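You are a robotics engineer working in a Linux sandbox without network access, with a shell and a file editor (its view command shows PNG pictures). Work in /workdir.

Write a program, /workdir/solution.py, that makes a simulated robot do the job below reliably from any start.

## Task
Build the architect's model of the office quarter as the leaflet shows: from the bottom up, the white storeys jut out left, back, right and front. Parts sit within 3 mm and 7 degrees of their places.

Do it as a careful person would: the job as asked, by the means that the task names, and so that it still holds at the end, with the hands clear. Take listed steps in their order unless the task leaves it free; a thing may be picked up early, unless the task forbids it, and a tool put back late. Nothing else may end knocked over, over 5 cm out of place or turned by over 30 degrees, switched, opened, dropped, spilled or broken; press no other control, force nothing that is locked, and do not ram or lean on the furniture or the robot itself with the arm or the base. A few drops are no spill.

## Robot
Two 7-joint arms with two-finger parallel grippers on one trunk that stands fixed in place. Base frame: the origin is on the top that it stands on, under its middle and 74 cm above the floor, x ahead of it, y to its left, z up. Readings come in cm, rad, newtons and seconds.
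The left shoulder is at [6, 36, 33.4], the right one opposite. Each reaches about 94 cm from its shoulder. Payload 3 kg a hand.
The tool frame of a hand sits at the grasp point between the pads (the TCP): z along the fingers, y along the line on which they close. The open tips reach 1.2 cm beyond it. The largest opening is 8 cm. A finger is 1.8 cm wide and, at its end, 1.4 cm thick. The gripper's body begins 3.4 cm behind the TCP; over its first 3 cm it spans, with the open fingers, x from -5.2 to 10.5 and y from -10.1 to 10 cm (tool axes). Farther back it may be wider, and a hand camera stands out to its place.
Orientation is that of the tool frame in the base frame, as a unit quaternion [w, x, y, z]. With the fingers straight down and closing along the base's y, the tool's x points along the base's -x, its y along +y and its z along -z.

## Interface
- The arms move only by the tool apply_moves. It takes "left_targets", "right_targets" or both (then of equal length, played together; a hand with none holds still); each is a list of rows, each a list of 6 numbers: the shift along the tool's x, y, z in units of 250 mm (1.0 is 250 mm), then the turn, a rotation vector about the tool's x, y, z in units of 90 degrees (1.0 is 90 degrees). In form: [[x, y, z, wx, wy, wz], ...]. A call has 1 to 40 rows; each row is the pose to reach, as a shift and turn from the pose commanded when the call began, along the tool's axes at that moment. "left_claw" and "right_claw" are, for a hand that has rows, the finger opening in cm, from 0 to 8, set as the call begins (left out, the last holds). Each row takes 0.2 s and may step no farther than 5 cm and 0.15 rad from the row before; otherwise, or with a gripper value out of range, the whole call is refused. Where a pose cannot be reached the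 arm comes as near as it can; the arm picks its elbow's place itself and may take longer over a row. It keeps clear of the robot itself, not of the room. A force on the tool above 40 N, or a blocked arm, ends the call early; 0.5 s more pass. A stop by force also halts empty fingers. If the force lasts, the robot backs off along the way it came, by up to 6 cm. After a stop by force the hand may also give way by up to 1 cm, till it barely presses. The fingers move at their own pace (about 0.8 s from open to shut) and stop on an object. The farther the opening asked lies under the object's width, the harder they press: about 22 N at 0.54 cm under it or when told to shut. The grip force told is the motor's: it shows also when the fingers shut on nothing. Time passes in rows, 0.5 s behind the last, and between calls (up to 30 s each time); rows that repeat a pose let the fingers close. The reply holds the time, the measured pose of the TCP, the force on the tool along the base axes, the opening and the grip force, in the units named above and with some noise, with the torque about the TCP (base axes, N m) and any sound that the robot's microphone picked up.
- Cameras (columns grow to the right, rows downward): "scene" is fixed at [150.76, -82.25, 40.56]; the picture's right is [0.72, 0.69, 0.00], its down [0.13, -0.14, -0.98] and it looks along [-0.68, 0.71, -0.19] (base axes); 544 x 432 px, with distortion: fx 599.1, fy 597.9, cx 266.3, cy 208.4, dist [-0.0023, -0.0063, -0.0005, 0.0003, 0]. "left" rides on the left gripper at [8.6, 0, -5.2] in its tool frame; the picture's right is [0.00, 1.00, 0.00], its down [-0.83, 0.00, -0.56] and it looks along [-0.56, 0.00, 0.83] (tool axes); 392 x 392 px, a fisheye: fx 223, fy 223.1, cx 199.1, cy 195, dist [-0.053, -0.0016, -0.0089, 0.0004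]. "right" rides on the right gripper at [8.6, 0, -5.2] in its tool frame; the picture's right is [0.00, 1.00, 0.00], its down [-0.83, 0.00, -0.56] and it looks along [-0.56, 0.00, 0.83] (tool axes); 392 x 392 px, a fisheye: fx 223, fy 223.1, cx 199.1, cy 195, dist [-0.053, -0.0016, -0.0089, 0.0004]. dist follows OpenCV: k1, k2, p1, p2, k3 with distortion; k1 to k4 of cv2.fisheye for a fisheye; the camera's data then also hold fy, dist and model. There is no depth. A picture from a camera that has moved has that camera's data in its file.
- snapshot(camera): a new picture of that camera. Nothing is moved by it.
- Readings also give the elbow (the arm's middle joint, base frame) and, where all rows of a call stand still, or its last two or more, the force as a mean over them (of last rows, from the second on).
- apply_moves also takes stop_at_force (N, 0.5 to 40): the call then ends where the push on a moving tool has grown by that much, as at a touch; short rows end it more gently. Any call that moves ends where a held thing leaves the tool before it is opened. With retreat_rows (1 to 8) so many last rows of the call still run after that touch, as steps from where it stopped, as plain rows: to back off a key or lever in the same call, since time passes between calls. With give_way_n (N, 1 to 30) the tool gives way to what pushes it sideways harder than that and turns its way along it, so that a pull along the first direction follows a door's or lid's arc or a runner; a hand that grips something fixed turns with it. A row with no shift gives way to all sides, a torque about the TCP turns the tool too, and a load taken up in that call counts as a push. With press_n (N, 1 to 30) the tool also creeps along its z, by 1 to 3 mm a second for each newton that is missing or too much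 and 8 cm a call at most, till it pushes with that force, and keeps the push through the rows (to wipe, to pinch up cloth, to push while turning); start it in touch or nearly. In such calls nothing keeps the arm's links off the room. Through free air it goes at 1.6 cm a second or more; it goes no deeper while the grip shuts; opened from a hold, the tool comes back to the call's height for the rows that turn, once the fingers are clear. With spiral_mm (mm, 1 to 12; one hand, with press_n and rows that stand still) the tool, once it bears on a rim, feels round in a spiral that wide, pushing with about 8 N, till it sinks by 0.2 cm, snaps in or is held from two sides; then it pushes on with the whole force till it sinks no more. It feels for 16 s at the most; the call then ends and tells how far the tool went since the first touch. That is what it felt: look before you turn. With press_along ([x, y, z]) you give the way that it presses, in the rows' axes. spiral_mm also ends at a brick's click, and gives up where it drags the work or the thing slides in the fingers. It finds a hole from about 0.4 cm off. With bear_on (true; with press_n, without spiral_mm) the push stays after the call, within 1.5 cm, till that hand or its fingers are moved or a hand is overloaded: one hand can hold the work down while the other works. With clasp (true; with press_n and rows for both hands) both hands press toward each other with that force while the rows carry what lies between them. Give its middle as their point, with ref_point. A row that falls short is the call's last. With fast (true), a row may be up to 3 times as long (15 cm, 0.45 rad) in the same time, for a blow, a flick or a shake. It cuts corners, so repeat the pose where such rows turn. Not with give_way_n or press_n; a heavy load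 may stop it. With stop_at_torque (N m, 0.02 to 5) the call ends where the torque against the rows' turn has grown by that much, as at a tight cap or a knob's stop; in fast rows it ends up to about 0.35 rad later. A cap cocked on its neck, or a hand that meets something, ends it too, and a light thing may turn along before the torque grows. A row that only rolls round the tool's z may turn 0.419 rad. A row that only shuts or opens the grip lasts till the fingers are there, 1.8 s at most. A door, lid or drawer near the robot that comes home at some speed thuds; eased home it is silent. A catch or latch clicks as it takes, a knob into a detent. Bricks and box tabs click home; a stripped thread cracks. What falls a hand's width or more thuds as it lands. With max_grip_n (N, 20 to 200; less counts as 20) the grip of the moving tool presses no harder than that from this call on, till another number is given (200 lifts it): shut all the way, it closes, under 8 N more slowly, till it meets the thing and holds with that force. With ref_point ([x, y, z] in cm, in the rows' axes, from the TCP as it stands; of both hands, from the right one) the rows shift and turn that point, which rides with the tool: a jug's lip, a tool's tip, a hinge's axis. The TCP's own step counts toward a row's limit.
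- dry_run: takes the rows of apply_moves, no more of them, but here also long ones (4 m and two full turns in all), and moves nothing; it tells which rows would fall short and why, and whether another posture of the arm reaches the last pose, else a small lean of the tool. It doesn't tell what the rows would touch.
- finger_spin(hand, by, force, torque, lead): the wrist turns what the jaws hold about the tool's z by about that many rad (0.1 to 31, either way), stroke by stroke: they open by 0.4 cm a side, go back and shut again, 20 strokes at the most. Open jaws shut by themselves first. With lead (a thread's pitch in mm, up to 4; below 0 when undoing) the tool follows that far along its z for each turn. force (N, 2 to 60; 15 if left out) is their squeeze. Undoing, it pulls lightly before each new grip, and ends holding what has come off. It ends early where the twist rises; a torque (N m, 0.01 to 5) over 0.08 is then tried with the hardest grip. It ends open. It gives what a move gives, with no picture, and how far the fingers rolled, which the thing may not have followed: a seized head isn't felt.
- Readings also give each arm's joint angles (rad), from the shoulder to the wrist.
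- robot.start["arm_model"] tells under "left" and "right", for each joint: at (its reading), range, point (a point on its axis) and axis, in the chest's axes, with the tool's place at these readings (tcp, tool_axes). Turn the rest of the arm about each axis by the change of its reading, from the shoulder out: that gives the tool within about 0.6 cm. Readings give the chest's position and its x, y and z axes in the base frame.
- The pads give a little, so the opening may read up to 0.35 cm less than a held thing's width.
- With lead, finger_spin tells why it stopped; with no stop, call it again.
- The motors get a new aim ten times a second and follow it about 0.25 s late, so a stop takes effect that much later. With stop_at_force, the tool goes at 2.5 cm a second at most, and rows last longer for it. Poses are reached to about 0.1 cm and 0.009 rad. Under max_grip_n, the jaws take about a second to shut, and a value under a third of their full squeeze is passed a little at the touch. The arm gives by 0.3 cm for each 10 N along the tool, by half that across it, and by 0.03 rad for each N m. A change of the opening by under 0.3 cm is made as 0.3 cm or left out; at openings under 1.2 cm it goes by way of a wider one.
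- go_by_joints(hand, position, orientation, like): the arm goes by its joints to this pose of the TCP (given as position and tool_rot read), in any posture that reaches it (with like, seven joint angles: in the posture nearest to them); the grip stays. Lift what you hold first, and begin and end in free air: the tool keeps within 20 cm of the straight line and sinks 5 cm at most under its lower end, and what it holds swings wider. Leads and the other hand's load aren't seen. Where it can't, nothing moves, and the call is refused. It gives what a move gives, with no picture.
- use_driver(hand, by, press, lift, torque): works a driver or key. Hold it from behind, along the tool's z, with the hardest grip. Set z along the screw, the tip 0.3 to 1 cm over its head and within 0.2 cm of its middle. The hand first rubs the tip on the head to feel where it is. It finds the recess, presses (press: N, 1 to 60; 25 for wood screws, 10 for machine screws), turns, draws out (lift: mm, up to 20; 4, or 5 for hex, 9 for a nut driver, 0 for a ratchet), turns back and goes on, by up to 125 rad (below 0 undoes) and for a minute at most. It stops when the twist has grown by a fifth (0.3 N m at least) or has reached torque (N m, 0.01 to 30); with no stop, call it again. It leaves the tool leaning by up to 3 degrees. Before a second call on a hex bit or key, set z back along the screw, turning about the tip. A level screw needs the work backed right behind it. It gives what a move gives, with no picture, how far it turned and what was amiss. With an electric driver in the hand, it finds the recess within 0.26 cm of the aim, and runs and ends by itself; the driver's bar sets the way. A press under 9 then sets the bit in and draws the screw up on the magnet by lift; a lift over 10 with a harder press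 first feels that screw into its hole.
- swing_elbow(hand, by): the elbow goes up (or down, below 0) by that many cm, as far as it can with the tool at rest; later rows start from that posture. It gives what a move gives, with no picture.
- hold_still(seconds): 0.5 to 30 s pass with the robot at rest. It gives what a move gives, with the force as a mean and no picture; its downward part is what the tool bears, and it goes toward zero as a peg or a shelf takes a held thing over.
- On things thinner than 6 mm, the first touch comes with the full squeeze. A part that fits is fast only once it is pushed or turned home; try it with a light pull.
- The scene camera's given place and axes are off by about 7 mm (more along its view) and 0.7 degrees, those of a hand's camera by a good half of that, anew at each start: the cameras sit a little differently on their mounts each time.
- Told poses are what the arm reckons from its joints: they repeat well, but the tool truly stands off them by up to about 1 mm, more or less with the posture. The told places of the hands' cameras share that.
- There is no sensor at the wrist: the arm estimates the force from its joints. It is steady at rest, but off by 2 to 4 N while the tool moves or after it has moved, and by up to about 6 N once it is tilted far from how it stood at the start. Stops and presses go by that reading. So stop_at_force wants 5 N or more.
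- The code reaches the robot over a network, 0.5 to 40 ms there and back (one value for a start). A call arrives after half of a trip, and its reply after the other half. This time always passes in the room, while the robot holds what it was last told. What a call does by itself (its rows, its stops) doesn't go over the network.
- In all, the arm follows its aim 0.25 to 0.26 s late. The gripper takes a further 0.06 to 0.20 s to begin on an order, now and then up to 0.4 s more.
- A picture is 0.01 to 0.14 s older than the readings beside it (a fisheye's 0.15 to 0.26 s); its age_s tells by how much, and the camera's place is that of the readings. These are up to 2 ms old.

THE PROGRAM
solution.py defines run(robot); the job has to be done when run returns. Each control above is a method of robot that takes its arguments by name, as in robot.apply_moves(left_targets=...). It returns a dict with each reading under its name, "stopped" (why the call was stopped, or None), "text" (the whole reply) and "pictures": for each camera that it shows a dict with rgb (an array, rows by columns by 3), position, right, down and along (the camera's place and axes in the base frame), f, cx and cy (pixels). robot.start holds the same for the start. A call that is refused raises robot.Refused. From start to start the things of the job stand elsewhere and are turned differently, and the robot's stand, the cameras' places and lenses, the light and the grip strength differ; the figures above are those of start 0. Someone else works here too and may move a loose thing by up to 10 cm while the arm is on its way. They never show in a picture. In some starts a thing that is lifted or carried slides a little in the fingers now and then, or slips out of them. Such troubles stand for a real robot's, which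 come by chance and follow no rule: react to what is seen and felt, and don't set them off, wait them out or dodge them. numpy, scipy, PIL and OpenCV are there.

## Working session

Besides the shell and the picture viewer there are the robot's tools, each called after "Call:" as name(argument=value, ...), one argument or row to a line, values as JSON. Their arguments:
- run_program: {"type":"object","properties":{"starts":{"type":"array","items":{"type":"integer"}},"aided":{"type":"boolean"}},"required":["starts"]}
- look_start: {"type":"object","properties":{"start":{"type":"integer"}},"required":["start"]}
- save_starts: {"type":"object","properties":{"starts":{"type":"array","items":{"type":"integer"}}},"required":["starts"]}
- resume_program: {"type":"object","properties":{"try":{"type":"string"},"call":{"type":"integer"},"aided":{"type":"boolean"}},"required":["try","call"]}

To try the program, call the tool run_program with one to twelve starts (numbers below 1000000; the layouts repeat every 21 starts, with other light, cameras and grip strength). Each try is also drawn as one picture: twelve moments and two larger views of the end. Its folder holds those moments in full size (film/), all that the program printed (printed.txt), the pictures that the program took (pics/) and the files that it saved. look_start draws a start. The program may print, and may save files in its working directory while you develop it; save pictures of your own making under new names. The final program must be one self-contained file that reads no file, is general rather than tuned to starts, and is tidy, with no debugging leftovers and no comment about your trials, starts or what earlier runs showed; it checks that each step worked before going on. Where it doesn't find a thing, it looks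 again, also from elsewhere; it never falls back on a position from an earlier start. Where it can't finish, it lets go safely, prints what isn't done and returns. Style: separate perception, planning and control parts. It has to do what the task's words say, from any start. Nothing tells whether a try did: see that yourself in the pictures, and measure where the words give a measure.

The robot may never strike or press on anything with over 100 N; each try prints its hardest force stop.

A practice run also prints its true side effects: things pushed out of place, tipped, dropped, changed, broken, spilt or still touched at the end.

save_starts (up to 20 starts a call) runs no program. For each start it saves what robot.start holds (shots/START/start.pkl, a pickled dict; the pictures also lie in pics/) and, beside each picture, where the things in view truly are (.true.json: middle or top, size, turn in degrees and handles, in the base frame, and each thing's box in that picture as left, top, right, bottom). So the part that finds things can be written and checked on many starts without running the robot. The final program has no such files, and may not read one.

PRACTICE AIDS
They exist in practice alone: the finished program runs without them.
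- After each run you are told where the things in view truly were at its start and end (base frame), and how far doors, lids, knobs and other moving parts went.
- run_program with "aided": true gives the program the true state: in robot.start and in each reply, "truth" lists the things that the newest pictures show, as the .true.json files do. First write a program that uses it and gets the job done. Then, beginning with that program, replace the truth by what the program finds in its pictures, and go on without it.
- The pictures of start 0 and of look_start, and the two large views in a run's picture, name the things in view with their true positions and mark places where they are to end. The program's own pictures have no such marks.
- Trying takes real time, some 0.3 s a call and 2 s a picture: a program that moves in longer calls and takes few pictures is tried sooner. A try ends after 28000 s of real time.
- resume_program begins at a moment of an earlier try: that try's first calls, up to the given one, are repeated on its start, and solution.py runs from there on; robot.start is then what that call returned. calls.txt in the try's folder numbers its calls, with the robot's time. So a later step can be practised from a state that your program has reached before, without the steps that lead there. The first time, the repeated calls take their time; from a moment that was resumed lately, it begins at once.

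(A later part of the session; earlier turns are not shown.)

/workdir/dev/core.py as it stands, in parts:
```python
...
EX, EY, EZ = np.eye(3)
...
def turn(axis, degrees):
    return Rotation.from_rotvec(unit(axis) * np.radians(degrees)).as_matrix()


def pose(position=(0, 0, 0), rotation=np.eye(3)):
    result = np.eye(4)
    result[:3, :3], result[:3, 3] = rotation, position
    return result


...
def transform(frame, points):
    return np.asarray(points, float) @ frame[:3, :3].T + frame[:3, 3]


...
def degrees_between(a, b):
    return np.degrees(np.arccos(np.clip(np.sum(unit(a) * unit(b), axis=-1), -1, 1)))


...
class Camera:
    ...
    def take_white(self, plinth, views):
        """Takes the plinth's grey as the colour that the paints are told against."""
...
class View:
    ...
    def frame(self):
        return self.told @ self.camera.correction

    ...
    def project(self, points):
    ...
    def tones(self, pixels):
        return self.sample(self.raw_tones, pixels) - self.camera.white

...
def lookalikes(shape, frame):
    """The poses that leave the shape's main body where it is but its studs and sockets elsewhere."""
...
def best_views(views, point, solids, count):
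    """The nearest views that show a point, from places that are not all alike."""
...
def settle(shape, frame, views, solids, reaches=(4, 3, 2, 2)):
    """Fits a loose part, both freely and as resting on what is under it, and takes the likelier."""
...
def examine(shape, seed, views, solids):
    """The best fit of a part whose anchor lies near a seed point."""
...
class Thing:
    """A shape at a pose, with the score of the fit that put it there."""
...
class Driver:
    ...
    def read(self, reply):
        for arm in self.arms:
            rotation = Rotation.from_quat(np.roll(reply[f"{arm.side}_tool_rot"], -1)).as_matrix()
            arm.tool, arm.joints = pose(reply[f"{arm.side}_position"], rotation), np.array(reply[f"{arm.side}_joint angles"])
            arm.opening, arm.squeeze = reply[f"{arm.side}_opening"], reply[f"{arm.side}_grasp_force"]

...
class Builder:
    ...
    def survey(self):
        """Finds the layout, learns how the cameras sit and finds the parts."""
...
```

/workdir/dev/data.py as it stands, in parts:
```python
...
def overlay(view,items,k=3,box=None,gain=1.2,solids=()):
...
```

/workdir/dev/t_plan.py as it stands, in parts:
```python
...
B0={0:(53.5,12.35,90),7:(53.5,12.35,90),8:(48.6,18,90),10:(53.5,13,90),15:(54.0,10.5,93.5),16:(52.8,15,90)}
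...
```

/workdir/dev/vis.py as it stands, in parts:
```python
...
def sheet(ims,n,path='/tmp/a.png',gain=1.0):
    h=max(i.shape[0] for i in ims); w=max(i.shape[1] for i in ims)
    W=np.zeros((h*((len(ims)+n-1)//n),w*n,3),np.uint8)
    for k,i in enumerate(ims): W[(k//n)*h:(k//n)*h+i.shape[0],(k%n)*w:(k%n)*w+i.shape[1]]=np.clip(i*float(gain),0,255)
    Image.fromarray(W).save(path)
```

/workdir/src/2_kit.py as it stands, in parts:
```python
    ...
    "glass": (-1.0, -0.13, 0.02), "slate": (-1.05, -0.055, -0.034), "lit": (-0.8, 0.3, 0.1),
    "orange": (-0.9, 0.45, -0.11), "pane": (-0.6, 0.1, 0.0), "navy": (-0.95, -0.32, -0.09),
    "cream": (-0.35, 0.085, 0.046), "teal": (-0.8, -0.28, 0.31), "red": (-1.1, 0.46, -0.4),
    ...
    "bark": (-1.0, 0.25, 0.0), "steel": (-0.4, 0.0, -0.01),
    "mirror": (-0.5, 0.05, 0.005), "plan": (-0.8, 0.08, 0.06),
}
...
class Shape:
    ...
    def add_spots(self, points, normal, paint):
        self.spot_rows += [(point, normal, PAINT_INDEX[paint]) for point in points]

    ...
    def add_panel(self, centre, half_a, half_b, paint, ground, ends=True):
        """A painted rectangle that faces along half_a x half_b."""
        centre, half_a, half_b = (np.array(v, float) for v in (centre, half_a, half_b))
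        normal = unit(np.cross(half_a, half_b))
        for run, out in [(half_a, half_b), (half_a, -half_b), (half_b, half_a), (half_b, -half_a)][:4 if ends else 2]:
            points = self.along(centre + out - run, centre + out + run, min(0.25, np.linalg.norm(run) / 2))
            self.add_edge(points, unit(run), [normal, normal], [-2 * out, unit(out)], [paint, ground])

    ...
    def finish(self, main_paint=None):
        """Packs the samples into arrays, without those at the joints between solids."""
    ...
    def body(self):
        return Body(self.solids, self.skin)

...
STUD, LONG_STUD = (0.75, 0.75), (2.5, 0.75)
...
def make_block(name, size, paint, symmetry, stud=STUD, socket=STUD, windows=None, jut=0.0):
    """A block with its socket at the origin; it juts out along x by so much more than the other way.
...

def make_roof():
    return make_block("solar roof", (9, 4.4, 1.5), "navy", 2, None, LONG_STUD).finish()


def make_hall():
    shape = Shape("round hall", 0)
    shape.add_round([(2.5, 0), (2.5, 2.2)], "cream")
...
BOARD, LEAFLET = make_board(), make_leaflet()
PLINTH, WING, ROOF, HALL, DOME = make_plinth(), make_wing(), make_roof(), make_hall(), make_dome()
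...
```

```bash
cd /workdir && cat dev/debug.py dev/build.sh dev/data.py dev/vis.py dev/t_plan.py dev/t_state.py
```

```text
# ---------------- DEBUG ----------------
import pickle, time, traceback, sys
np.set_printoptions(precision=2, suppress=True, linewidth=200)
DBG = dict(n=0, calls=0, truth=None, t0=time.time(), log=None, builder=None)
def log(*a):
    DBG['log'].write('[%d c%d p%d] ' % (time.time() - DBG['t0'], DBG['calls'], DBG['n']) + ' '.join(str(x) for x in a) + '\n'); DBG['log'].flush()
def fs(f):
    return '%s lean %.1f yaw %.1f' % (f[:3, 3], degrees_between(f[:3, 2], EZ), heading(f[:3, 0]))
def vs_truth(shape, frame):
    T = [t for t in DBG['truth'] or [] if shape.name in t['name']]
    if not T: return ''
    c = transform(frame, shape.centre); t = min(T, key=lambda t: np.linalg.norm(c - t['centre']))
    d = c - t['centre']
    if np.linalg.norm(d) > 3: return 'truth far'
    per = 360 / (shape.symmetry or 1e9)
    return 'truth d %s tilt %s/%.1f dyaw %.1f' % (d, t['tilt'], degrees_between(frame[:3, 2], EZ), (heading(frame[:3, 0]) - t['yaw'] + per / 2) % per - per / 2)
class Spy:
    def __init__(s, r): s.r = r; s.start = r.start; s.Refused = r.Refused
    def __getattr__(s, k):
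        def f(**kw):
            DBG['calls'] += 1
            rep = getattr(s.r, k)(**kw)
            if k == 'snapshot':
                DBG['truth'] = rep.get('truth'); DBG['pic'] = rep['pictures'][kw['camera']]
            else:
                DBG['reply'] = rep
                if rep.get('stopped'): log('   stopped:', rep['stopped'][:110])
            return rep
        return f
def wrap(cls, name, after=None, before=None):
    old = getattr(cls, name) if cls else globals()[name]
    def new(*a, **k):
        if before: before(*a, **k)
        t = time.process_time(); r = old(*a, **k)
        if after: after(r, time.process_time() - t, *a, **k)
        return r
    if cls: setattr(cls, name, new)
    else: globals()[name] = new
def world_state(w):
    return dict(board=w.board and w.board.frame, leaflet=w.leaflet and w.leaflet.frame, plinth=w.plinth and w.plinth.frame,
                loose=[(t.shape.name, t.frame, t.score) for t in w.loose], seated={i: t.frame for i, t in w.seated.items()})
def _pic(v, dt, drv, arm):
    b = DBG['builder']; v.number = DBG['n']
    pickle.dump(dict(pic=DBG['pic'], truth=DBG['truth'], side=arm.side, tool=arm.tool, opening=arm.opening, joints=arm.joints, correction=arm.camera.correction, white=arm.camera.white,
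                     world=world_state(b.world), caller=[f.name for f in traceback.extract_stack()[-7:-2] if f.name != 'new'], call=DBG['calls'],
                     arms={a.side: dict(tool=a.tool, joints=a.joints, opening=a.opening, load=a.load and (a.load.thing.shape.name, a.load.grasp.hold, a.load.grasp.width)) for a in b.arms}),
                open('v%03d.pkl' % DBG['n'], 'wb'))
    DBG['n'] += 1
wrap(Driver, 'picture', _pic)
wrap(None, 'scan', lambda r, dt, shape, *a: log('scan', shape.name, '%.2f' % r.score, fs(r.frame), '%.1fs' % dt))
wrap(World, 'calibrate', lambda r, dt, w, v: log('calibrated', fs(w.plinth.frame), [twist_between(np.eye(4), a.camera.correction) * (1, 1, 1, 57, 57, 57) for a in DBG['builder'].arms]))
wrap(World, 'track_layout', lambda r, dt, w, v: log('layout', fs(w.board.frame), fs(w.leaflet.frame)))
wrap(Search, 'find', lambda r, dt, s, shape, n, sol: log('find', shape.name, '%.1fs' % dt, *['\n      %.2f %s %s' % (x.score, fs(x.frame), vs_truth(shape, x.frame)) for x in r]))
wrap(Builder, 'look_closer', lambda r, dt, b, shape, f, n: f and log('look_closer', *['\n      %.2f %s %s' % (x.score, fs(x.frame), vs_truth(shape, x.frame)) for x in r]))
def ss(s):
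    t = s.frame @ s.grasp.hold
    return '%s c%.1f tcp %s lean %.0f yaw %.0f w%.1f o%s hold %s' % (s.arm.side, s.cost, t[:3, 3], degrees_between(t[:3, 2], -EZ), tool_yaw(t[:3, :3]), s.grasp.width, s.opening, s.grasp.hold[:3, 3])
def _plan(p, dt, *a, **k):
    if p is None: return log('PLAN none %.1fs' % dt)
    log('PLAN %s cost %.1f seats %s %.1fs\n      pick %s\n      drop %s' % (p.thing.shape.name, p.cost, p.seats, dt, ss(p.pick), ss(p.drop)), *['\n      meet ' + ss(s) for s in p.meeting or ()])
wrap(Planner, 'plan_step', _plan, lambda p, i: log('==== step', i, STEPS[i].name))
wrap(Planner, 'plan_set_down', _plan)
wrap(Planner, 'route', lambda r, dt, p, arm, goal, *a: (r is None or dt > 2) and log('route', arm.side, r and len(r), '%.1fs' % dt, goal[:3, 3]))
def _track(r, dt, w, thing, views, *a):
    log('  track', thing.shape.name, 'score %.2f (was %.2f) seen %.0f' % (r.score, thing.score, r.seen), 'moved', twist_between(thing.frame, r.frame, thing.shape.centre) * (1, 1, 1, 57, 57, 57), vs_truth(thing.shape, r.frame))
wrap(World, 'track', _track)
wrap(World, 'track_plinth', lambda r, dt, w, *a: log('  plinth', r, fs(w.plinth.frame)))
def _held(r, dt, shape, expected, views, *a):
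    t = twist_between(expected, r.frame, shape.centre); R = views[-1].tool[:3, :3]
    log('  held', shape.name, 'score %.2f' % r.score, 'moved(tool)', t[:3] @ R, t[3:] @ R * 57, vs_truth(shape, r.frame))
wrap(None, 'measure_held', _held)
wrap(Builder, 'check_offered', lambda r, dt, b, thing, st, views: log('  offered', twist_between(b.planner.other(st.arm).load_frame, thing.frame, thing.shape.centre) * (1, 1, 1, 57, 57, 57), vs_truth(thing.shape, thing.frame)))
wrap(Driver, 'close_on', lambda r, dt, d, arm, w: log('  closed', r, arm.opening, arm.squeeze))
def _feel(r, dt, d, arm, goal, *a):
    rep = DBG['reply']
    log('  feel', r, 'left to go', goal[:3, 3] - arm.tool[:3, 3], 'F', np.array(rep[arm.side + '_ft_force']), arm.load and ('load ' + fs(arm.load_frame)) or '')
wrap(Driver, 'feel', _feel)
wrap(Builder, 'confirm', lambda r, dt, b, i, v, m: log('  confirm', STEPS[i].name, r, np.array(b.world.misfit(i, b.world.seated[i].frame))))
wrap(Builder, 'recover', before=lambda b, t: log('TROUBLE', t, t.spot))
wrap(Builder, '__init__', lambda r, dt, b, robot: DBG.update(builder=b))
_run = run
def run(robot):
    DBG['log'] = open('log.txt', 'w'); DBG['t0'] = time.time()
    try:
        _run(Spy(robot))
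    except Exception:
        log(traceback.format_exc()); print(traceback.format_exc()[-600:])
    log('end'); print('%.0f s, %d calls, %d pictures' % (time.time() - DBG['t0'], DBG['calls'], DBG['n']))
#!/bin/bash
# build.sh        -> dev/core.py + solution.py with debug hooks ; build.sh final -> clean solution.py
cd /workdir; cat src/[1-6]_*.py > dev/core.py
if [ "$1" = final ]; then cp dev/core.py solution.py; else cat dev/core.py dev/debug.py > solution.py; fi
import sys,glob,os,time,pickle,numpy as np
sys.path.insert(0,'/workdir/dev')
from core import *
import vis
from base import qR
np.set_printoptions(precision=3,suppress=True,linewidth=170)
def mkview(f,cams,mode='tool'):
    d=vis.load(f); st=d['state']; p=d['pic']
    h=min(('left','right'),key=lambda h:abs(np.linalg.norm(p['position']-st[h+'_position'])-10.05))
    tool=pose(st[h+'_position'],qR(st[h+'_tool_rot']))
    v=View(p,cams[h],tool,st[h+'_opening']); v.name=os.path.basename(f)[:-4]; v.hand=h; v.truth=d.get('truth'); v.pic=p
    return v
def overlay(view,items,k=3,box=None,gain=1.2,solids=()):
    im=np.clip(vis.up(view.pic['rgb'],k)*gain,0,255).astype(np.uint8)
    for shape,frame in items:
        m=match_edges(shape,frame,view,solids,2)
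        if m is None: continue
        for p,c,o,w in zip(view.project(m.points),m.clarity,m.offsets,m.weights):
            col=(0,255,0) if c>.3 and abs(o)<.7 else (255,255,0) if c>.3 else (255,0,0)
            cv2.circle(im,tuple(np.round(((p+.5)*k-.5)*4).astype(int)),5 if w>.4 else 2,col,-1,cv2.LINE_AA,2)
    if box is not None:
        c=view.project(np.array([box[0]]))[0]; r=box[1]
        x0,y0=(np.clip(c-r,0,392-2*r)*k).astype(int); im=im[y0:y0+2*r*k,x0:x0+2*r*k]
    return im
def survey(s,run='008'):
    cams={'left':Camera(),'right':Camera()}
    D=f'/workdir/runs/{run}_start{s}/'
    V=[mkview(f,cams) for f in sorted(glob.glob(D+'*_cal*.pkl'))+sorted(glob.glob(D+'*_over.pkl'))+sorted(glob.glob(D+'*_grid*.pkl'))]
    T={}
    for v in V:
        for t in v.truth: T[(t['name'],tuple(t['centre']))]=t
    T=list(T.values())
    t=[t for t in T if t['name']=='site plinth'][0]
    P=pose(t['centre'][:2]+[.9],turn(EZ,t['yaw']))
    P=calibrate(P,V[:10]+[v for v in V if v.name[-5:] in('grid0','grid1')],[])
    return V,T,P,cams
def edge_report(shape,obs,minn=8):
    G={}
    for fr,v,sol in obs:
        m=match_edges(shape,fr,v,sol,3)
        if m is None: continue
        loc=transform(inverse(fr),m.points); g=m.gradients@fr[:3,:3]
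        for p,gg,o,c,w in zip(loc,g,m.offsets,m.clarity,m.weights):
            if c<.3 or w<.25 or not len(shape.edge_points): continue
            d=np.linalg.norm(shape.edge_points-p,axis=1); i=d.argmin()
            if d[i]>1e-4: continue
            t=shape.edge_tangents[i]
            if abs(t).max()<.9999 or abs(unit(shape.edge_across[i,0])).max()<.9999: continue
            ax=np.argmax(abs(t)); key=('xyz'[ax],)+tuple(np.delete(p,ax).round(2))+(list(PAINTS)[shape.edge_paints[i,0]],)
            G.setdefault(key,[]).append(np.r_[np.delete(gg,ax),o])
    for k,r in sorted(G.items()):
        r=np.array(r)
        if len(r)<minn: continue
        w=np.ones(len(r))
        for _ in range(5):
            x=np.linalg.solve((r[:,:2].T*w)@r[:,:2]+np.eye(2)*100,(r[:,:2].T*w)@r[:,2]); w=1/(1+((r[:,2]-r[:,:2]@x)/.4)**2)
        print('  along',k[0],'at',float(k[1]),float(k[2]),k[3],'n',len(r),'corr',x)
import numpy as np, pickle, cv2, glob, json
from PIL import Image
def load(p): return pickle.load(open(p,'rb'))
def project(pic,P):
    P=np.asarray(P,float); d=P-pic['position']
    x=d@pic['right']; y=d@pic['down']; z=d@pic['along']; k=pic['dist']
    if pic['model']=='fisheye':
        r=np.hypot(x,y)+1e-12; t=np.arctan2(r,z); t2=t*t
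        td=t*(1+t2*(k[0]+t2*(k[1]+t2*(k[2]+t2*k[3]))))
        u,v=td*x/r,td*y/r
    else:
        a,b=x/z,y/z; r2=a*a+b*b; s=1+r2*(k[0]+r2*(k[1]+r2*k[4]))
        u=a*s+2*k[2]*a*b+k[3]*(r2+2*a*a); v=b*s+k[2]*(r2+2*b*b)+2*k[3]*a*b
    return np.stack([pic['cx']+pic['f']*u,pic['cy']+pic['fy']*v],-1)
def ray(pic,uv):
    uv=np.asarray(uv,float); a=(uv[...,0]-pic['cx'])/pic['f']; b=(uv[...,1]-pic['cy'])/pic['fy']; k=pic['dist']
    if pic['model']=='fisheye':
        td=np.hypot(a,b)+1e-12; t=td.copy()
        for _ in range(10):
            t2=t*t; t=td/(1+t2*(k[0]+t2*(k[1]+t2*(k[2]+t2*k[3]))))
        x,y,z=np.sin(t)*a/td,np.sin(t)*b/td,np.cos(t)
    else:
        x,y,z=a,b,np.ones_like(a)
    d=x[...,None]*pic['right']+y[...,None]*pic['down']+z[...,None]*pic['along']
    return d/np.linalg.norm(d,axis=-1,keepdims=True)
def onz(pic,uv,z):
    d=ray(pic,uv); return pic['position']+d*((z-pic['position'][2])/d[...,2])[...,None]
def tri(obs):
    A=np.zeros((3,3));b=np.zeros(3)
    for pic,uv in obs:
        d=ray(pic,np.array([uv]))[0]; M=np.eye(3)-np.outer(d,d); A+=M;b+=M@pic['position']
    return np.linalg.solve(A,b)
def plane(pic,o,ex,ey,w,h,res):
    u,v=np.meshgrid(np.arange(int(w/res))*res,np.arange(int(h/res))*res)
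    P=np.array(o)+u[...,None]*np.array(ex)+v[...,None]*np.array(ey)
    uv=project(pic,P).astype(np.float32)
    return cv2.remap(pic['rgb'],uv[...,0],uv[...,1],cv2.INTER_CUBIC)
def up(im,k): return cv2.resize(im,None,fx=k,fy=k,interpolation=cv2.INTER_CUBIC)
def sheet(ims,n,path='/tmp/a.png',gain=1.0):
    h=max(i.shape[0] for i in ims); w=max(i.shape[1] for i in ims)
    W=np.zeros((h*((len(ims)+n-1)//n),w*n,3),np.uint8)
    for k,i in enumerate(ims): W[(k//n)*h:(k//n)*h+i.shape[0],(k%n)*w:(k%n)*w+i.shape[1]]=np.clip(i*float(gain),0,255)
    Image.fromarray(W).save(path)
from data import *
import core
SH={s.name:s for s in KIT}
B0={0:(53.5,12.35,90),7:(53.5,12.35,90),8:(48.6,18,90),10:(53.5,13,90),15:(54.0,10.5,93.5),16:(52.8,15,90)}
L0={0:(33.78,20.9,94.6),7:(29.5,7.45,91.3),8:(29.9,6.5,88.6),10:(28.9,7.7,86.7),15:(30.1,8.1,93.4),16:(30.3,5.8,79.6)}
def ss(s):
    t = s.frame @ s.grasp.hold
    return '%s c%.1f tcp %s lean %.0f yaw %.0f w%.1f o%s' % (s.arm.side, s.cost, t[:3, 3].round(1), degrees_between(t[:3, 2], -EZ), tool_yaw(t[:3, :3]), s.grasp.width, s.opening)
class R: pass
def setup(s):
    V,T,P,cams=survey(s); W=World(); b=B0[s]; l=L0[s]
    W.board=Thing(BOARD,pose((b[0],b[1],0),turn(EZ,b[2]))); W.plinth=Thing(PLINTH,P); W.leaflet=Thing(LEAFLET,pose((l[0],l[1],.68),turn(EZ,l[2])@LEAFLET_LEAN))
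    f=f'/tmp/found2_{s}.pkl'
    if not os.path.exists(f):
        for c in cams.values(): c.take_white(P,V[:10])
        S=Search(V,transform(W.board.frame,block_of_points((0,0),(48,26),5))); out=[]
        for sh,n in KIT.items():
            for r in S.find(sh,n+3*(sh is SPIRE),W.solids()):
                t=[t for t in T if sh.name in t['name']]
                if sh is SPIRE and t and np.linalg.norm(transform(r.frame,sh.centre)-t[0]['centre'])>2: continue
                W.loose.append(Thing(sh,r.frame,r.score)); out.append((sh.name,r.frame,r.score))
        pickle.dump(out,open(f,'wb'))
    W.loose=[Thing(SH[n],fr,sc) for n,fr,sc in pickle.load(open(f,'rb'))]
    r=R(); r.start=pickle.load(open(f'/workdir/shots/{s}/start.pkl','rb')); D=Driver(r)
    return W,D.arms,Planner(W,D.arms)
def put(a,t):
    a.tool=t; a.joints=a.postures(t[None])[0][0]
def go(PL,a,t,o=None):
    t0=time.time(); r=PL.route(a,t,o)
    if r is None: print('      NO ROUTE',a.side,t[:3,3])
    put(a,t)
    if o: a.opening=o
    return '%s/%.1fs'%(r and len(r),time.time()-t0)
def simulate(W,arms,PL,first=0):
    for a in arms: put(a,a.parking)
    for i,st in enumerate(STEPS):
        if i<first: continue
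        for k in range(4):
            t=time.time(); p=PL.plan_step(i)
            if p is None: print(i,st.name,'NONE %.1fs'%(time.time()-t)); break
            print(i,st.name,'' if p.seats else 'MOVE '+p.thing.shape.name,'%.1f %.1fs'%(p.cost,time.time()-t),ss(p.pick),'|',ss(p.drop),*['\n     meet '+ss(m) for m in p.meeting or ()])
            a=p.pick.arm; o=PL.other(a); rr=[]
            if not np.allclose(o.tool,o.parking): go(PL,o,o.parking)
            go(PL,a,backed(p.pick.frame@p.pick.grasp.hold,STAND_OFF),p.pick.opening)
            W.loose.remove(p.thing); a.load=Load(p.thing,p.pick.grasp); a.opening=p.pick.grasp.width; put(a,raised(p.pick.frame@p.pick.grasp.hold,3.5))
            if p.meeting:
                g,tk=p.meeting; go(PL,a,g.frame@g.grasp.hold); go(PL,o,backed(tk.frame@tk.grasp.hold,STAND_OFF),tk.opening)
                put(o,tk.frame@tk.grasp.hold); o.load=Load(p.thing,tk.grasp); o.opening=tk.grasp.width; a.load=None; put(a,backed(a.tool,STAND_OFF)); go(PL,a,a.parking); a=o
            go(PL,a,raised(p.drop.frame,st.depth+HOVER if p.seats else 3)@p.drop.grasp.hold)
            a.load=None; put(a,backed(p.drop.frame@p.drop.grasp.hold,STAND_OFF)); p.thing.move_to(p.drop.frame)
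            if p.seats: W.seated[i]=p.thing; break
            W.loose.append(p.thing)
        if i not in W.seated: W.seated[i]=Thing(st.shape,W.place(i))
if __name__=='__main__':
    for s in eval(sys.argv[1]):
        W,arms,PL=setup(s); print('=====',s,[(t.shape.name[:4],round(t.score,2),round(degrees_between(t.frame[:3,2],EZ))) for t in W.loose if t.shape.is_peg])
        simulate(W,arms,PL)
import sys; sys.path.insert(0,'/workdir/dev')
from t_plan import *
def state(s,n,keep=None):
    W,arms,PL=setup(s)
    for a in arms: put(a,a.parking)
    for i in range(n):
        k=[t for t in W.loose if t.shape is STEPS[i].shape]
        if keep is not None: k.sort(key=lambda t:-np.linalg.norm(t.centre[:2]-keep))
        W.loose.remove(k[0]); k[0].move_to(W.place(i)); W.seated[i]=k[0]
    return W,arms,PL
if __name__=='__main__':
  for s,n,keep in ((8,5,None),(16,9,(62.3,4.1)),(7,9,(62,8))):
    W,arms,PL=state(s,n,keep)
    b=[t for t in W.loose if t.shape is STEPS[n].shape][0]
    print('==',s,b.centre,b.frame[:3,2],'on top',[t.shape.name for t in PL.in_the_way(b,b.frame,(.7,1.5,3))])
    S=PL.source(b); st=PL.stances(S,12); F=PL.free_spots(b); print(len(st),np.unique(F.costs.round(1)),F.frames[::len(F.frames)//3,:3,3])
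    for s in st[:5]: print(ss(s),F.stance(s.arm,s.grasp).cost)
```

```bash
cd /workdir && python3 - <<'E'
import re
p='src/2_kit.py'; s=open(p).read()
s=s.replace('''def make_roof():
    return make_block("solar roof", (9, 4.4, 1.5), "navy", 2, None, LONG_STUD).finish()
''','''def make_roof():
    shape = make_block("solar roof", (9, 4.4, 1.5), "navy", 2, None, LONG_STUD)
    for x, y in itertools.product(1.04 * (np.arange(8) - 3.5), (-0.925, 0.925)):
        shape.add_panel((x, y, 1.5), EX * 0.42, EY * 0.825, "navy", "wire")
    return shape.finish()
''')
s=s.replace('''"plan": (-0.8, 0.08, 0.06),''','''"plan": (-0.8, 0.08, 0.06), "wire": (-0.7, -0.22, -0.05),''')
open(p,'w').write(s)
E
bash dev/build.sh
cat > dev/t_roof.py <<'E'
from t_plan import *
ims=[]
for s in (0,7,8,10,15,16):
    V,T,P,cams=survey(s)
    for c in cams.values(): c.take_white(P,V[:10])
    t=[t for t in T if 'solar' in t['name']][0]
    vs=best_views(V,np.array(t['centre']),[],4)
    r=examine(ROOF,np.array(t['centre']),V,[])
    fl=settle(ROOF,lookalikes(ROOF,r.frame)[0],vs,[],(2,))
    print(s,t['tilt'],'%.2f'%r.score,degrees_between(r.frame[:3,2],EZ).round(1),transform(r.frame,ROOF.centre)-t['centre'],'flip %.2f'%fl.score)
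    v=vs[0]
    pts=transform(r.frame,[(x,y,1.5) for x in 1.04*np.arange(-3,4) for y in (-1,1)]); pts2=transform(r.frame,[(x,y,1.5) for x in 1.04*(np.arange(8)-3.5) for y in (-1,1)])
    print('   wire',np.median(v.tones(v.project(pts)[None])[0],0),'cell',np.median(v.tones(v.project(pts2)[None])[0],0))
    ims.append(overlay(v,[(ROOF,r.frame)],4,(t['centre'],55)))
vis.sheet(ims,3)
E
cd dev && OMP_NUM_THREADS=1 python3 t_roof.py
```

```text
0 0 0.26 0.0 [ 0.073 -0.046 -0.049] flip 0.25
   wire [-0.437 -0.217 -0.069] cell [-1.014 -0.473 -0.111]
7 0 0.29 177.8 [-0.012  0.019  0.132] flip 0.25
   wire [-0.777 -0.3   -0.075] cell [-1.179 -0.48  -0.095]
8 0 0.36 5.1 [ 0.004  0.091 -0.415] flip 0.32
   wire [-0.542 -0.227 -0.08 ] cell [-1.088 -0.477 -0.122]
10 0 0.27 0.0 [-0.04  -0.07  -0.028] flip 0.28
   wire [-0.535 -0.264 -0.066] cell [-1.133 -0.502 -0.123]
15 0 0.30 0.0 [ 0.116  0.061 -0.041] flip 0.25
   wire [-0.432 -0.202 -0.07 ] cell [-1.035 -0.456 -0.123]
16 0 0.25 179.0 [-0.139  0.007  0.113] flip 0.24
   wire [-0.842 -0.338 -0.085] cell [-1.187 -0.508 -0.102]
```

View /tmp/a.png

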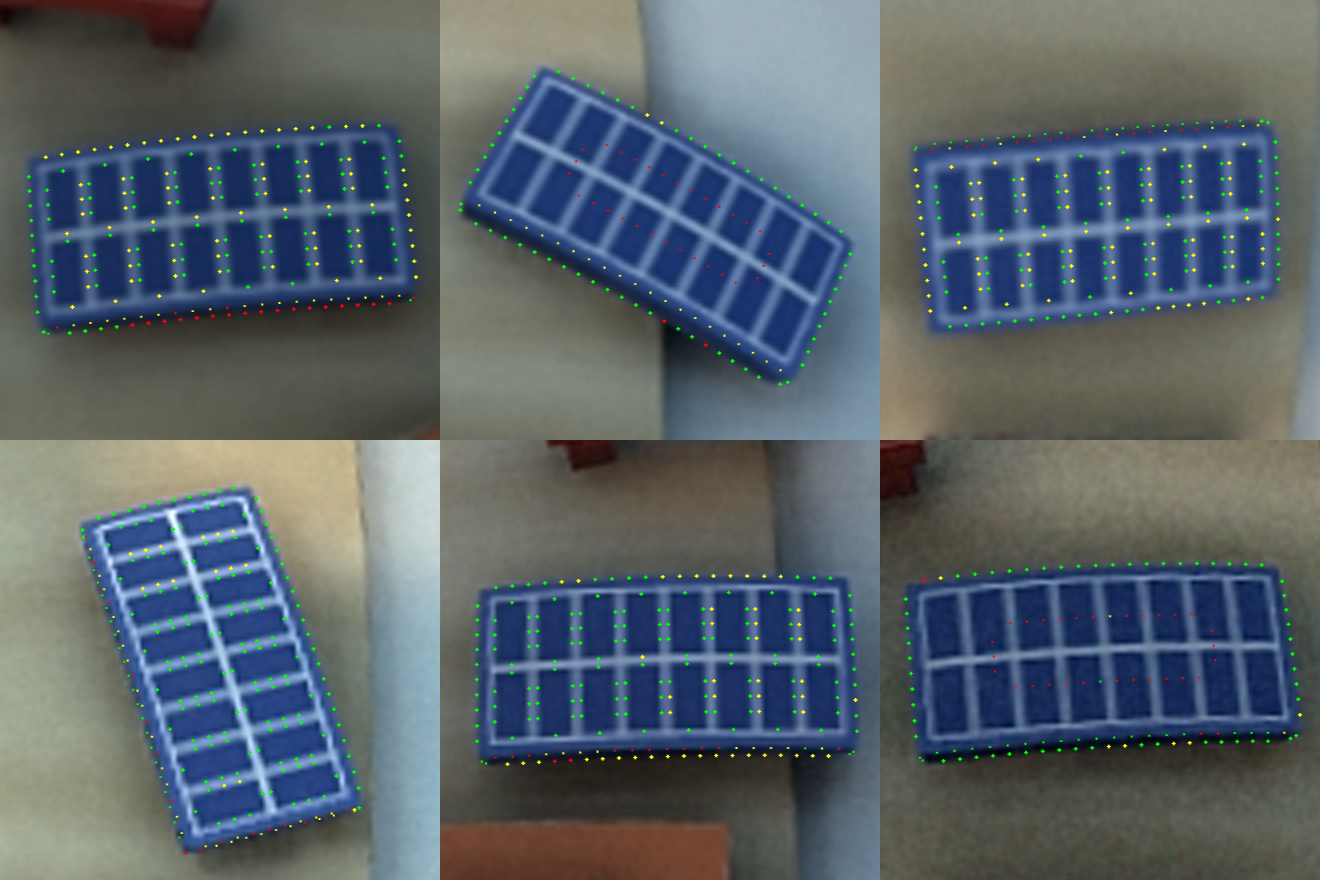

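```bash
cd /workdir && python3 - <<'E'
p='src/2_kit.py'; s=open(p).read()
s=s.replace('''    for x, y in itertools.product(1.04 * (np.arange(8) - 3.5), (-0.925, 0.925)):
        shape.add_panel((x, y, 1.5), EX * 0.42, EY * 0.825, "navy", "wire")
''','''    shape.spot_rows = [(point, normal, paint) for point, normal, paint in shape.spot_rows if normal[2] < 1]
    shape.add_panel((0, 0, 1.5), EX * 4.0, EY * 0.17, "wire", "cell", ends=False)
    shape.add_spots([(1.04 * (cell - 3.5), y, 1.5) for cell in range(8) for y in (-0.9, 0.9)], EZ, "cell")
    shape.add_spots([(1.04 * line, 0, 1.5) for line in range(-3, 4)], EZ, "wire")
''')
s=s.replace('''    return shape.finish()


def make_hall''','''    return shape.finish("navy")


def make_hall''')
s=s.replace('''"wire": (-0.7, -0.22, -0.05),''','''"cell": (-1.1, -0.48, -0.11), "wire": (-0.35, -0.18, -0.04),''')
s=s.replace('''"navy": (-0.95, -0.32, -0.09)''','''"navy": (-0.95, -0.35, -0.09)''')
open(p,'w').write(s)
E
bash dev/build.sh; cd dev && OMP_NUM_THREADS=1 python3 t_roof.py
```

```text
0 0 0.38 21.4 [-0.22  -0.173  0.173] flip 0.35
   wire [-0.535 -0.25  -0.075] cell [-1.01  -0.471 -0.112]
7 0 0.36 0.3 [-0.004  0.017  0.102] flip 0.28
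   wire [-0.595 -0.239 -0.067] cell [-1.217 -0.517 -0.107]
8 0 0.36 18.1 [ 0.164 -0.035 -0.237] flip 0.38
   wire [-0.565 -0.236 -0.084] cell [-1.077 -0.465 -0.117]
10 0 0.35 0.0 [-0.038 -0.067 -0.023] flip 0.28
   wire [-0.535 -0.262 -0.066] cell [-1.133 -0.502 -0.122]
15 0 0.32 0.9 [0.109 0.053 0.005] flip 0.25
   wire [-0.437 -0.201 -0.07 ] cell [-1.036 -0.455 -0.124]
16 0 0.46 159.6 [-0.186 -0.04  -0.188] flip 0.45
   wire [-1.006 -0.417 -0.094] cell [-1.118 -0.478 -0.104]
```

```bash
cd /workdir/dev && cat > t_roof.py <<'E'
from t_plan import *
for s in (0,7,8,10,15,16):
    V,T,P,cams=survey(s); b=B0[s]; board=Thing(BOARD,pose((b[0],b[1],0),turn(EZ,b[2]))); sol=board.body.solids
    for c in cams.values(): c.take_white(P,V[:10])
    t=[t for t in T if 'solar' in t['name']][0]
    vs=best_views(V,np.array(t['centre']),sol,4)
    r=examine(ROOF,np.array(t['centre']),V,sol)
    fl=settle(ROOF,lookalikes(ROOF,r.frame)[0],vs,sol,(2,))
    print(s,t['tilt'],'%.2f'%r.score,degrees_between(r.frame[:3,2],EZ).round(1),transform(r.frame,ROOF.centre)-t['centre'],'flip %.2f'%fl.score)
E
OMP_NUM_THREADS=1 python3 t_roof.py
```

```text
0 0 0.55 0.0 [ 0.052 -0.055 -0.02 ] flip 0.40
7 0 0.69 0.6 [-0.008  0.018  0.108] flip 0.54
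8 0 0.51 0.0 [ 0.008 -0.007 -0.049] flip 0.39
10 0 0.70 0.0 [-0.038 -0.067 -0.023] flip 0.55
15 0 0.62 0.0 [ 0.121  0.061 -0.034] flip 0.49
16 0 0.64 0.2 [-0.134  0.013  0.07 ] flip 0.50
```

```bash
cd /workdir && rm -f /tmp/found2_*.pkl && bash dev/build.sh && python3 -c "import solution" && cut -c1-330 layouts.txt | head -60
```

```text
=== start 0 [50.94, 41.8, 28.14] [69.44, -36.03, 28.09] [150.76 -82.25  40.56] 599.1
   site plinth [49.0, 12.8, 2.2] [24.0, 19.0, 2.5] 90.0 0 [0.9, 3.4] 
   lobby block [65.9, -5.8, 2.4] [5.6, 5.6, 2.9] 25.0 0 [0.9, 3.8] 
   jutting storey [65.5, -18.4, 2.5] [7.6, 5.0, 3.1] 90.0 0 [0.9, 4.0] 
   jutting storey [57.3, -16.1, 2.5] [7.6, 5.0, 3.1] -7.0 0 [0.9, 4.0] 
   jutting storey [57.0, -7.1, 2.5] [7.6, 5.0, 3.1] 90.0 0 [0.9, 4.0] 
   jutting storey [49.2, -18.4, 2.5] [7.6, 5.0, 3.1] 93.0 0 [0.9, 4.0] 
   roof garden [48.7, -7.2, 2.1] [5.0, 5.0, 2.3] 82.0 0 [0.9, 3.2] 
   tower top [36.8, -15.0, 1.9] [3.4, 3.4, 2.4] -68.0 21 [0.0, 3.8] 
   spire [69.9, 3.8, 2.8] [1.4, 1.4, 5.6] -36.0 0 [0.0, 5.6] 
   wing floor [67.2, 45.2, 2.3] [9.0, 4.4, 2.7] -16.0 0 [0.9, 3.6] 
   wing floor [57.0, 47.2, 2.3] [9.0, 4.4, 2.7] 115.0 0 [0.9, 3.6] 
   solar roof [49.0, 43.3, 1.7] [9.0, 4.4, 1.5] 95.0 0 [0.9, 2.4] 
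   round hall [65.8, 33.5, 2.4] [5.0, 5.0, 2.9] 160.0 0 [0.9, 3.8] 
   dome [57.1, 30.5, 2.4] [5.0, 5.0, 3.0] 161.0 0 [0.9, 3.9] 
   footbridge [42.2, 39.7, 2.6] [7.2, 2.0, 3.3] 76.0 0 [0.9, 4.2] 
   model tree [55.5, -24.6, 2.5] [2.3, 2.3, 5.0] -163.0 0 [0.0, 5.0] 
=== start 1 [48.95, 32.87, 25.85] [69.41, -35.98, 25.81] [ 178.45 -239.     73.91] 599.1
   site plinth [49.0, 12.8, 2.2] [24.0, 19.0, 2.5] 90.0 0 [0.9, 3.4] 
   lobby block [64.4, -4.2, 2.4] [5.6, 5.6, 2.9] 91.0 0 [0.9, 3.8] 
   jutting storey [67.1, -18.4, 2.5] [7.6, 5.0, 3.1] -136.0 0 [0.9, 4.0] 
   jutting storey [57.5, -18.5, 2.5] [7.6, 5.0, 3.1] -90.0 0 [0.9, 4.0] 
   jutting storey [57.0, -7.1, 2.5] [7.6, 5.0, 3.1] 90.0 0 [0.9, 4.0] 
   jutting storey [48.7, -16.5, 2.5] [7.6, 5.0, 3.1] -158.0 0 [0.9, 4.0] 
   roof garden [47.0, -8.3, 2.1] [5.0, 5.0, 2.3] -107.0 0 [0.9, 3.2] 
   tower top [33.6, -15.7, 1.2] [3.4, 3.4, 2.4] 158.0 0 [0.0, 2.4] 
   spire [60.9, 4.8, 3.7] [1.4, 1.4, 5.6] 81.0 0 [0.9, 6.5] 
   wing floor [65.7, 45.8, 2.3] [9.0, 4.4, 2.7] -99.0 0 [0.9, 3.6] 
   wing floor [57.3, 43.3, 2.3] [9.0, 4.4, 2.7] 86.0 0 [0.9, 3.6] 
   solar roof [48.1, 47.5, 1.7] [9.0, 4.4, 1.5] 63.0 0 [0.9, 2.4] 
   round hall [65.0, 32.3, 2.4] [5.0, 5.0, 2.9] 90.0 0 [0.9, 3.8] 
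   dome [70.9, 10.3, 2.1] [5.0, 5.0, 3.0] -72.0 15 [-0.2, 4.3] 
   footbridge [40.9, 31.6, 2.6] [7.2, 2.0, 3.3] 33.0 0 [0.9, 4.2] 
   model tree [61.6, 8.5, 2.1] [2.3, 2.3, 5.0] 133.0 90 [0.9, 3.2] 
=== start 2 [50.81, 39.81, 31.22] [54.97, -8.89, 31.72] [ 91.91 -61.05  42.18] 481.7
   site plinth [48.7, 13.2, 2.2] [24.0, 19.0, 2.5] 91.0 0 [0.9, 3.4] 
   lobby block [65.4, -6.5, 2.4] [5.6, 5.6, 2.9] 96.0 0 [0.9, 3.8] 
   jutting storey [65.8, -17.7, 2.5] [7.6, 5.0, 3.1] 91.0 0 [0.9, 4.0] 
   jutting storey [57.8, -17.9, 2.5] [7.6, 5.0, 3.1] -89.0 0 [0.9, 4.0] 
   jutting storey [57.1, -6.5, 2.5] [7.6, 5.0, 3.1] 91.0 0 [0.9, 4.0] 
   jutting storey [49.5, -18.0, 2.5] [7.6, 5.0, 3.1] 94.0 0 [0.9, 4.0] 
   roof garden [48.8, -6.8, 2.1] [5.0, 5.0, 2.3] 83.0 0 [0.9, 3.2] 
   tower top [40.2, -9.1, 2.1] [3.4, 3.4, 2.4] 62.0 0 [0.9, 3.3] 
   spire [60.8, 15.9, 3.7] [1.4, 1.4, 5.6] -178.0 0 [0.9, 6.5] 
   wing floor [69.0, 50.8, 2.1] [9.0, 4.4, 2.7] 84.0 11 [0.0, 4.1] 
   wing floor [56.4, 43.9, 2.3] [9.0, 4.4, 2.7] 87.0 0 [0.9, 3.6] 
   solar roof [48.1, 43.7, 1.7] [9.0, 4.4, 1.5] 96.0 0 [0.9, 2.4] 
   round hall [68.1, 34.1, 2.4] [5.0, 5.0, 2.9] -91.0 0 [0.9, 3.8] 
   dome [54.3, 30.3, 2.4] [5.0, 5.0, 3.0] -38.0 0 [0.9, 3.9] 
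   footbridge [38.8, 40.2, 2.6] [7.2, 2.0, 3.3] 128.0 0 [0.9, 4.2] 
   model tree [62.2, 2.8, 2.3] [2.3, 2.3, 5.0] -77.0 101 [0.7, 3.9] 
=== start 3 [46.08, 27.91, 32.0] [64.5, -13.75, 35.39] [143.02 -71.95  55.06] 599.1
   site plinth [49.4, 12.7, 2.2] [24.0, 19.0, 2.5] 90.0 0 [0.9, 3.4] 
   lobby block [65.8, -7.2, 2.4] [5.6, 5.6, 2.9] 95.0 0 [0.9, 3.8] 
   jutting storey [66.0, -18.4, 2.5] [7.6, 5.0, 3.1] 90.0 0 [0.9, 4.0] 
   jutting storey [58.0, -18.5, 2.5] [7.6, 5.0, 3.1] -90.0 0 [0.9, 4.0] 
   jutting storey [57.5, -7.1, 2.5] [7.6, 5.0, 3.1] 90.0 0 [0.9, 4.0] 
   jutting storey [49.8, -18.5, 2.5] [7.6, 5.0, 3.1] 93.0 0 [0.9, 4.0] 
   roof garden [49.9, -5.3, 2.1] [5.0, 5.0, 2.3] -17.0 0 [0.9, 3.2] 
   tower top [39.7, -4.5, 2.1] [3.4, 3.4, 2.4] -157.0 0 [0.9, 3.3] 
```

Call:
run_program(
  starts=[0,1,10],
  aided=true,
)

```text
start 0: the program ran to its end; ended at 834 s after 308 calls; force stops 0; side effects: model tree2 is still touched; picture: runs/009_start0/film.png
truly, at the start (base frame, cm): site plinth middle [49.0, 12.8, 2.2], turned 90.0 degrees; lobby block middle [65.9, -5.8, 2.4], turned 25.0 degrees; jutting storey middle [65.5, -18.4, 2.5], turned 90.0 degrees; jutting storey middle [57.3, -16.1, 2.5], turned -7.0 degrees; jutting storey middle [57.0, -7.1, 2.5], turned 90.0 degrees; jutting storey middle [49.2, -18.4, 2.5], turned 93.0 degrees; roof garden middle [48.7, -7.2, 2.1], turned 82.0 degrees; tower top middle [36.8, -15.0, 1.9], turned -68.0 degrees; spire middle [69.9, 3.8, 2.8], turned -36.0 degrees; wing floor middle [67.2, 45.2, 2.3], turned -16.0 degrees; wing floor middle [57.0, 47.2, 2.3], turned 115.0 degrees; solar roof middle [49.0, 43.3, 1.7], turned 95.0 degrees; round hall middle [65.8, 33.5, 2.4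], turned 160.0 degrees; dome middle [57.1, 30.5, 2.4], turned 161.0 degrees; footbridge middle [42.2, 39.7, 2.6], turned 76.0 degrees; model tree middle [55.5, -24.6, 2.5], turned -163.0 degrees
truly, at the end (base frame, cm): site plinth middle [49.0, 12.8, 2.2], turned 90.0 degrees; lobby block middle [65.9, -5.8, 2.4], turned 25.0 degrees; jutting storey middle [65.5, -18.4, 2.5], turned 90.0 degrees; jutting storey middle [57.3, -16.1, 2.5], turned -7.0 degrees; jutting storey middle [57.4, -4.1, 2.5], turned 87.0 degrees; jutting storey middle [49.2, -18.4, 2.5], turned 93.0 degrees; roof garden middle [48.7, -7.2, 2.1], turned 82.0 degrees; tower top middle [36.8, -15.0, 1.9], turned -68.0 degrees; spire middle [69.9, 3.8, 2.8], turned -36.0 degrees; wing floor middle [43.1, 19.6, 6.1], turned -90.0 degrees; wing floor middle [43.1, 19.6, 4.1], turned 90.0 degrees; solar roof middle [43.1, 19.5, 7.5], turned -90.0 degrees; round hall middle [54.6, 20.6, 4.2], turned 136.0 degrees; dome middle [54.6, 20.6, 6.4], turned 141.0 degrees; footbridge middle [54.0, 12.8, 3.3], turned -90.0 degrees; model tree middle [56.4, 2.8, 4.1], turned -141.0 degrees
covering: the left arm did not get through: stopped in row 2 (left hand): the arm was blocked (upper arm on something outside); the commanded pose is now the measured one.
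While recovering: the left arm did not get through: stopped in row 2 (left hand): the arm was blocked (upper arm on something outside); the commanded pose is now the measured one.
While recovering: the left arm did not get through: stopped in row 2 (left hand): the arm was blocked (upper arm on something outside); the commanded pose is now the measured one.
tree 3: the left arm did not get through: stopped in row 3 (left hand): the arm was blocked (upper arm on something outside); the commanded pose is now the measured one.
While recovering: the left arm did not get through: stopped in row 3 (left hand): the arm was blocked (upper arm on something outside); the commanded pose is now the measured one.
While recovering: the left arm did not get through: stopped in row 2 (left hand): the arm was blocked (upper arm on something outside); the commanded pose is now the measured one.
While recovering: the left arm did not get through: stopped in row 2 (left hand): the arm was blocked (upper arm on something outside); the commanded pose is now the measured one.
While recovering: the left arm did not get through: stopped in row 2 (left hand): the arm was blocked (upper arm on something outside); the commanded pose is now the measured one.
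While recovering: the left arm did not get through: stopped in row 2 (left hand): the arm was blocked (upper arm on something outside); the commanded pose is now the measured one.
While recovering: the left arm did not get through: stopped in row 2 (left hand): the arm was blocked (upper arm on something outside); the commanded pose is now the measured one.
While recovering: the left arm did not get through: stopped in row 2 (left hand): the arm was blocked (upper arm on something outside); the commanded pose is now the measured one.
While recovering: the left arm did not get through: stopped in row 2 (left hand): the arm was blocked (upper arm on something outside); the commanded pose is now the measured one.
Stopped: the left arm did not get through: stopped in row 2 (left hand): the arm was blocked (upper arm on something outside); the commanded pose is now the measured one.
Not done: tree 3, tree 4, lobby block, storey jutting left, storey jutting back, storey jutting right, storey jutting front, roof garden, tower top, spire.
3986 s, 308 calls, 92 pictures

start 1: the program ran to its end; ended at 773 s after 285 calls; force stops 0; side effects: none; picture: runs/009_start1/film.png
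truly, at the start (base frame, cm): site plinth middle [49.0, 12.8, 2.2], turned 90.0 degrees; lobby block middle [64.4, -4.2, 2.4], turned 91.0 degrees; jutting storey middle [67.1, -18.4, 2.5], turned -136.0 degrees; jutting storey middle [57.5, -18.5, 2.5], turned -90.0 degrees; jutting storey middle [57.0, -7.1, 2.5], turned 90.0 degrees; jutting storey middle [48.7, -16.5, 2.5], turned -158.0 degrees; roof garden middle [47.0, -8.3, 2.1], turned -107.0 degrees; tower top middle [33.6, -15.7, 1.2], turned 158.0 degrees; spire middle [60.9, 4.8, 3.7], turned 81.0 degrees; wing floor middle [65.7, 45.8, 2.3], turned -99.0 degrees; wing floor middle [57.3, 43.3, 2.3], turned 86.0 degrees; solar roof middle [48.1, 47.5, 1.7], turned 63.0 degrees; round hall middle [65.0, 32.3, 2.4], turned 90.0 degrees; dome middle [70.9, 10.3, 2.1], turned -72.0 degrees; footbridge middle [40.9, 31.6, 2.6], turned 33.0 degrees; model tree middle [61.6, 8.5, 2.1], turned 133.0 degrees
truly, at the end (base frame, cm): site plinth middle [49.0, 12.8, 2.2], turned 90.0 degrees; lobby block middle [64.4, -4.2, 2.4], turned 90.0 degrees; jutting storey middle [67.1, -18.4, 2.5], turned -136.0 degrees; jutting storey middle [57.5, -18.5, 2.5], turned -90.0 degrees; jutting storey middle [57.0, -7.1, 2.5], turned 90.0 degrees; jutting storey middle [48.7, -16.5, 2.5], turned -158.0 degrees; roof garden middle [47.0, -8.3, 2.1], turned -107.0 degrees; tower top middle [33.6, -15.7, 1.2], turned 158.0 degrees; spire middle [60.9, 4.8, 3.7], turned 80.0 degrees; wing floor middle [43.0, 19.6, 6.1], turned 90.0 degrees; wing floor middle [43.0, 19.6, 4.1], turned -90.0 degrees; solar roof middle [43.0, 19.6, 7.5], turned -90.0 degrees; round hall middle [54.5, 20.6, 4.2], turned 61.0 degrees;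 dome middle [54.5, 20.5, 6.4], turned -157.0 degrees; footbridge middle [54.0, 12.8, 3.3], turned -90.0 degrees; model tree middle [61.3, 8.8, 2.1], turned 133.0 degrees
dome: the tree is not where it was.
footbridge: the tree is not where it was.
footbridge: the left arm did not get through: stopped in row 19 (left hand): the arm was blocked (upper arm on something outside); the commanded pose is now the measured one.
tree 2: the left arm did not get through: stopped in row 18 (left hand): the arm was blocked (upper arm on something outside); the commanded pose is now the measured one.
tree 2: the left arm did not get through: stopped in row 18 (left hand): the arm was blocked (upper arm on something outside); the commanded pose is now the measured one.
tree 2: the left arm did not get through: stopped in row 19 (left hand): the arm was blocked (upper arm on something outside); the commanded pose is now the measured one.
Stopped: the left arm did not get through: stopped in row 18 (left hand): the arm was blocked (upper arm on something outside); the commanded pose is now the measured one.
Not done: tree 2, tree 3, tree 4, lobby block, storey jutting left, storey jutting back, storey jutting right, storey jutting front, roof garden, tower top, spire.
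3368 s, 285 calls, 105 pictures

start 10: the program ran to its end; ended at 212 s after 68 calls; force stops 0; side effects: none; picture: runs/009_start10/film.png
truly, at the start (base frame, cm): site plinth middle [47.6, 9.3, 2.2], turned -3.0 degrees; lobby block middle [69.4, -7.4, 2.4], turned -115.0 degrees; jutting storey middle [65.5, -18.3, 2.5], turned 90.0 degrees; jutting storey middle [57.5, -18.4, 2.5], turned -90.0 degrees; jutting storey middle [58.6, -7.4, 2.5], turned 96.0 degrees; jutting storey middle [49.2, -18.2, 2.5], turned 93.0 degrees; roof garden middle [48.7, -7.0, 2.1], turned 82.0 degrees; tower top middle [36.3, -10.9, 1.8], turned 139.0 degrees; spire middle [61.1, 2.7, 2.2], turned 55.0 degrees; wing floor middle [66.3, 41.3, 2.3], turned -161.0 degrees; wing floor middle [57.6, 43.4, 2.3], turned 86.0 degrees; solar roof middle [47.4, 45.9, 1.7], turned -163.0 degrees; round hall middle [65.2, 32.4, 2.4], turned 90.0 degrees; dome middle [51.7, 27.9, 2.4], turned 124.0 degrees; footbridge middle [39.2, 30.2, 2.6], turned -44.0 degrees; model tree middle [68.2, -0.4, 2.0], turned 131.0 degrees
truly, at the end (base frame, cm): site plinth middle [47.6, 9.3, 2.2], turned -3.0 degrees; lobby block middle [69.4, -7.4, 2.4], turned -115.0 degrees; jutting storey middle [65.5, -18.3, 2.5], turned 90.0 degrees; jutting storey middle [57.5, -18.4, 2.5], turned -90.0 degrees; jutting storey middle [58.6, -7.4, 2.5], turned 96.0 degrees; jutting storey middle [49.2, -18.2, 2.5], turned 93.0 degrees; roof garden middle [48.7, -7.0, 2.1], turned 82.0 degrees; tower top middle [36.3, -10.9, 1.8], turned 139.0 degrees; spire middle [61.1, 2.7, 2.2], turned 55.0 degrees; wing floor middle [66.3, 41.3, 2.3], turned -161.0 degrees; wing floor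 middle [57.6, 43.4, 2.3], turned 86.0 degrees; solar roof middle [47.4, 45.9, 1.7], turned -163.0 degrees; round hall middle [65.2, 32.4, 2.4], turned 90.0 degrees; dome middle [51.7, 27.9, 2.4], turned 124.0 degrees; footbridge middle [39.2, 30.2, 2.6], turned -44.0 degrees; model tree middle [68.2, -0.4, 2.0], turned 131.0 degrees
Stopped: the left arm did not get through: stopped in row 23 (left hand): the arm was blocked (upper arm on something outside); the commanded pose is now the measured one.
Stopped: the left arm did not get through: stopped in row 3 (left hand): the arm was blocked (upper arm on something outside); the commanded pose is now the measured one.
Not done: lower wing floor, upper wing floor, solar roof, round hall, dome, footbridge, tree 1, tree 2, tree 3, tree 4, lobby block, storey jutting left, storey jutting back, storey jutting right, storey jutting front, roof garden, tower top, spire.
463 s, 68 calls, 29 pictures
```

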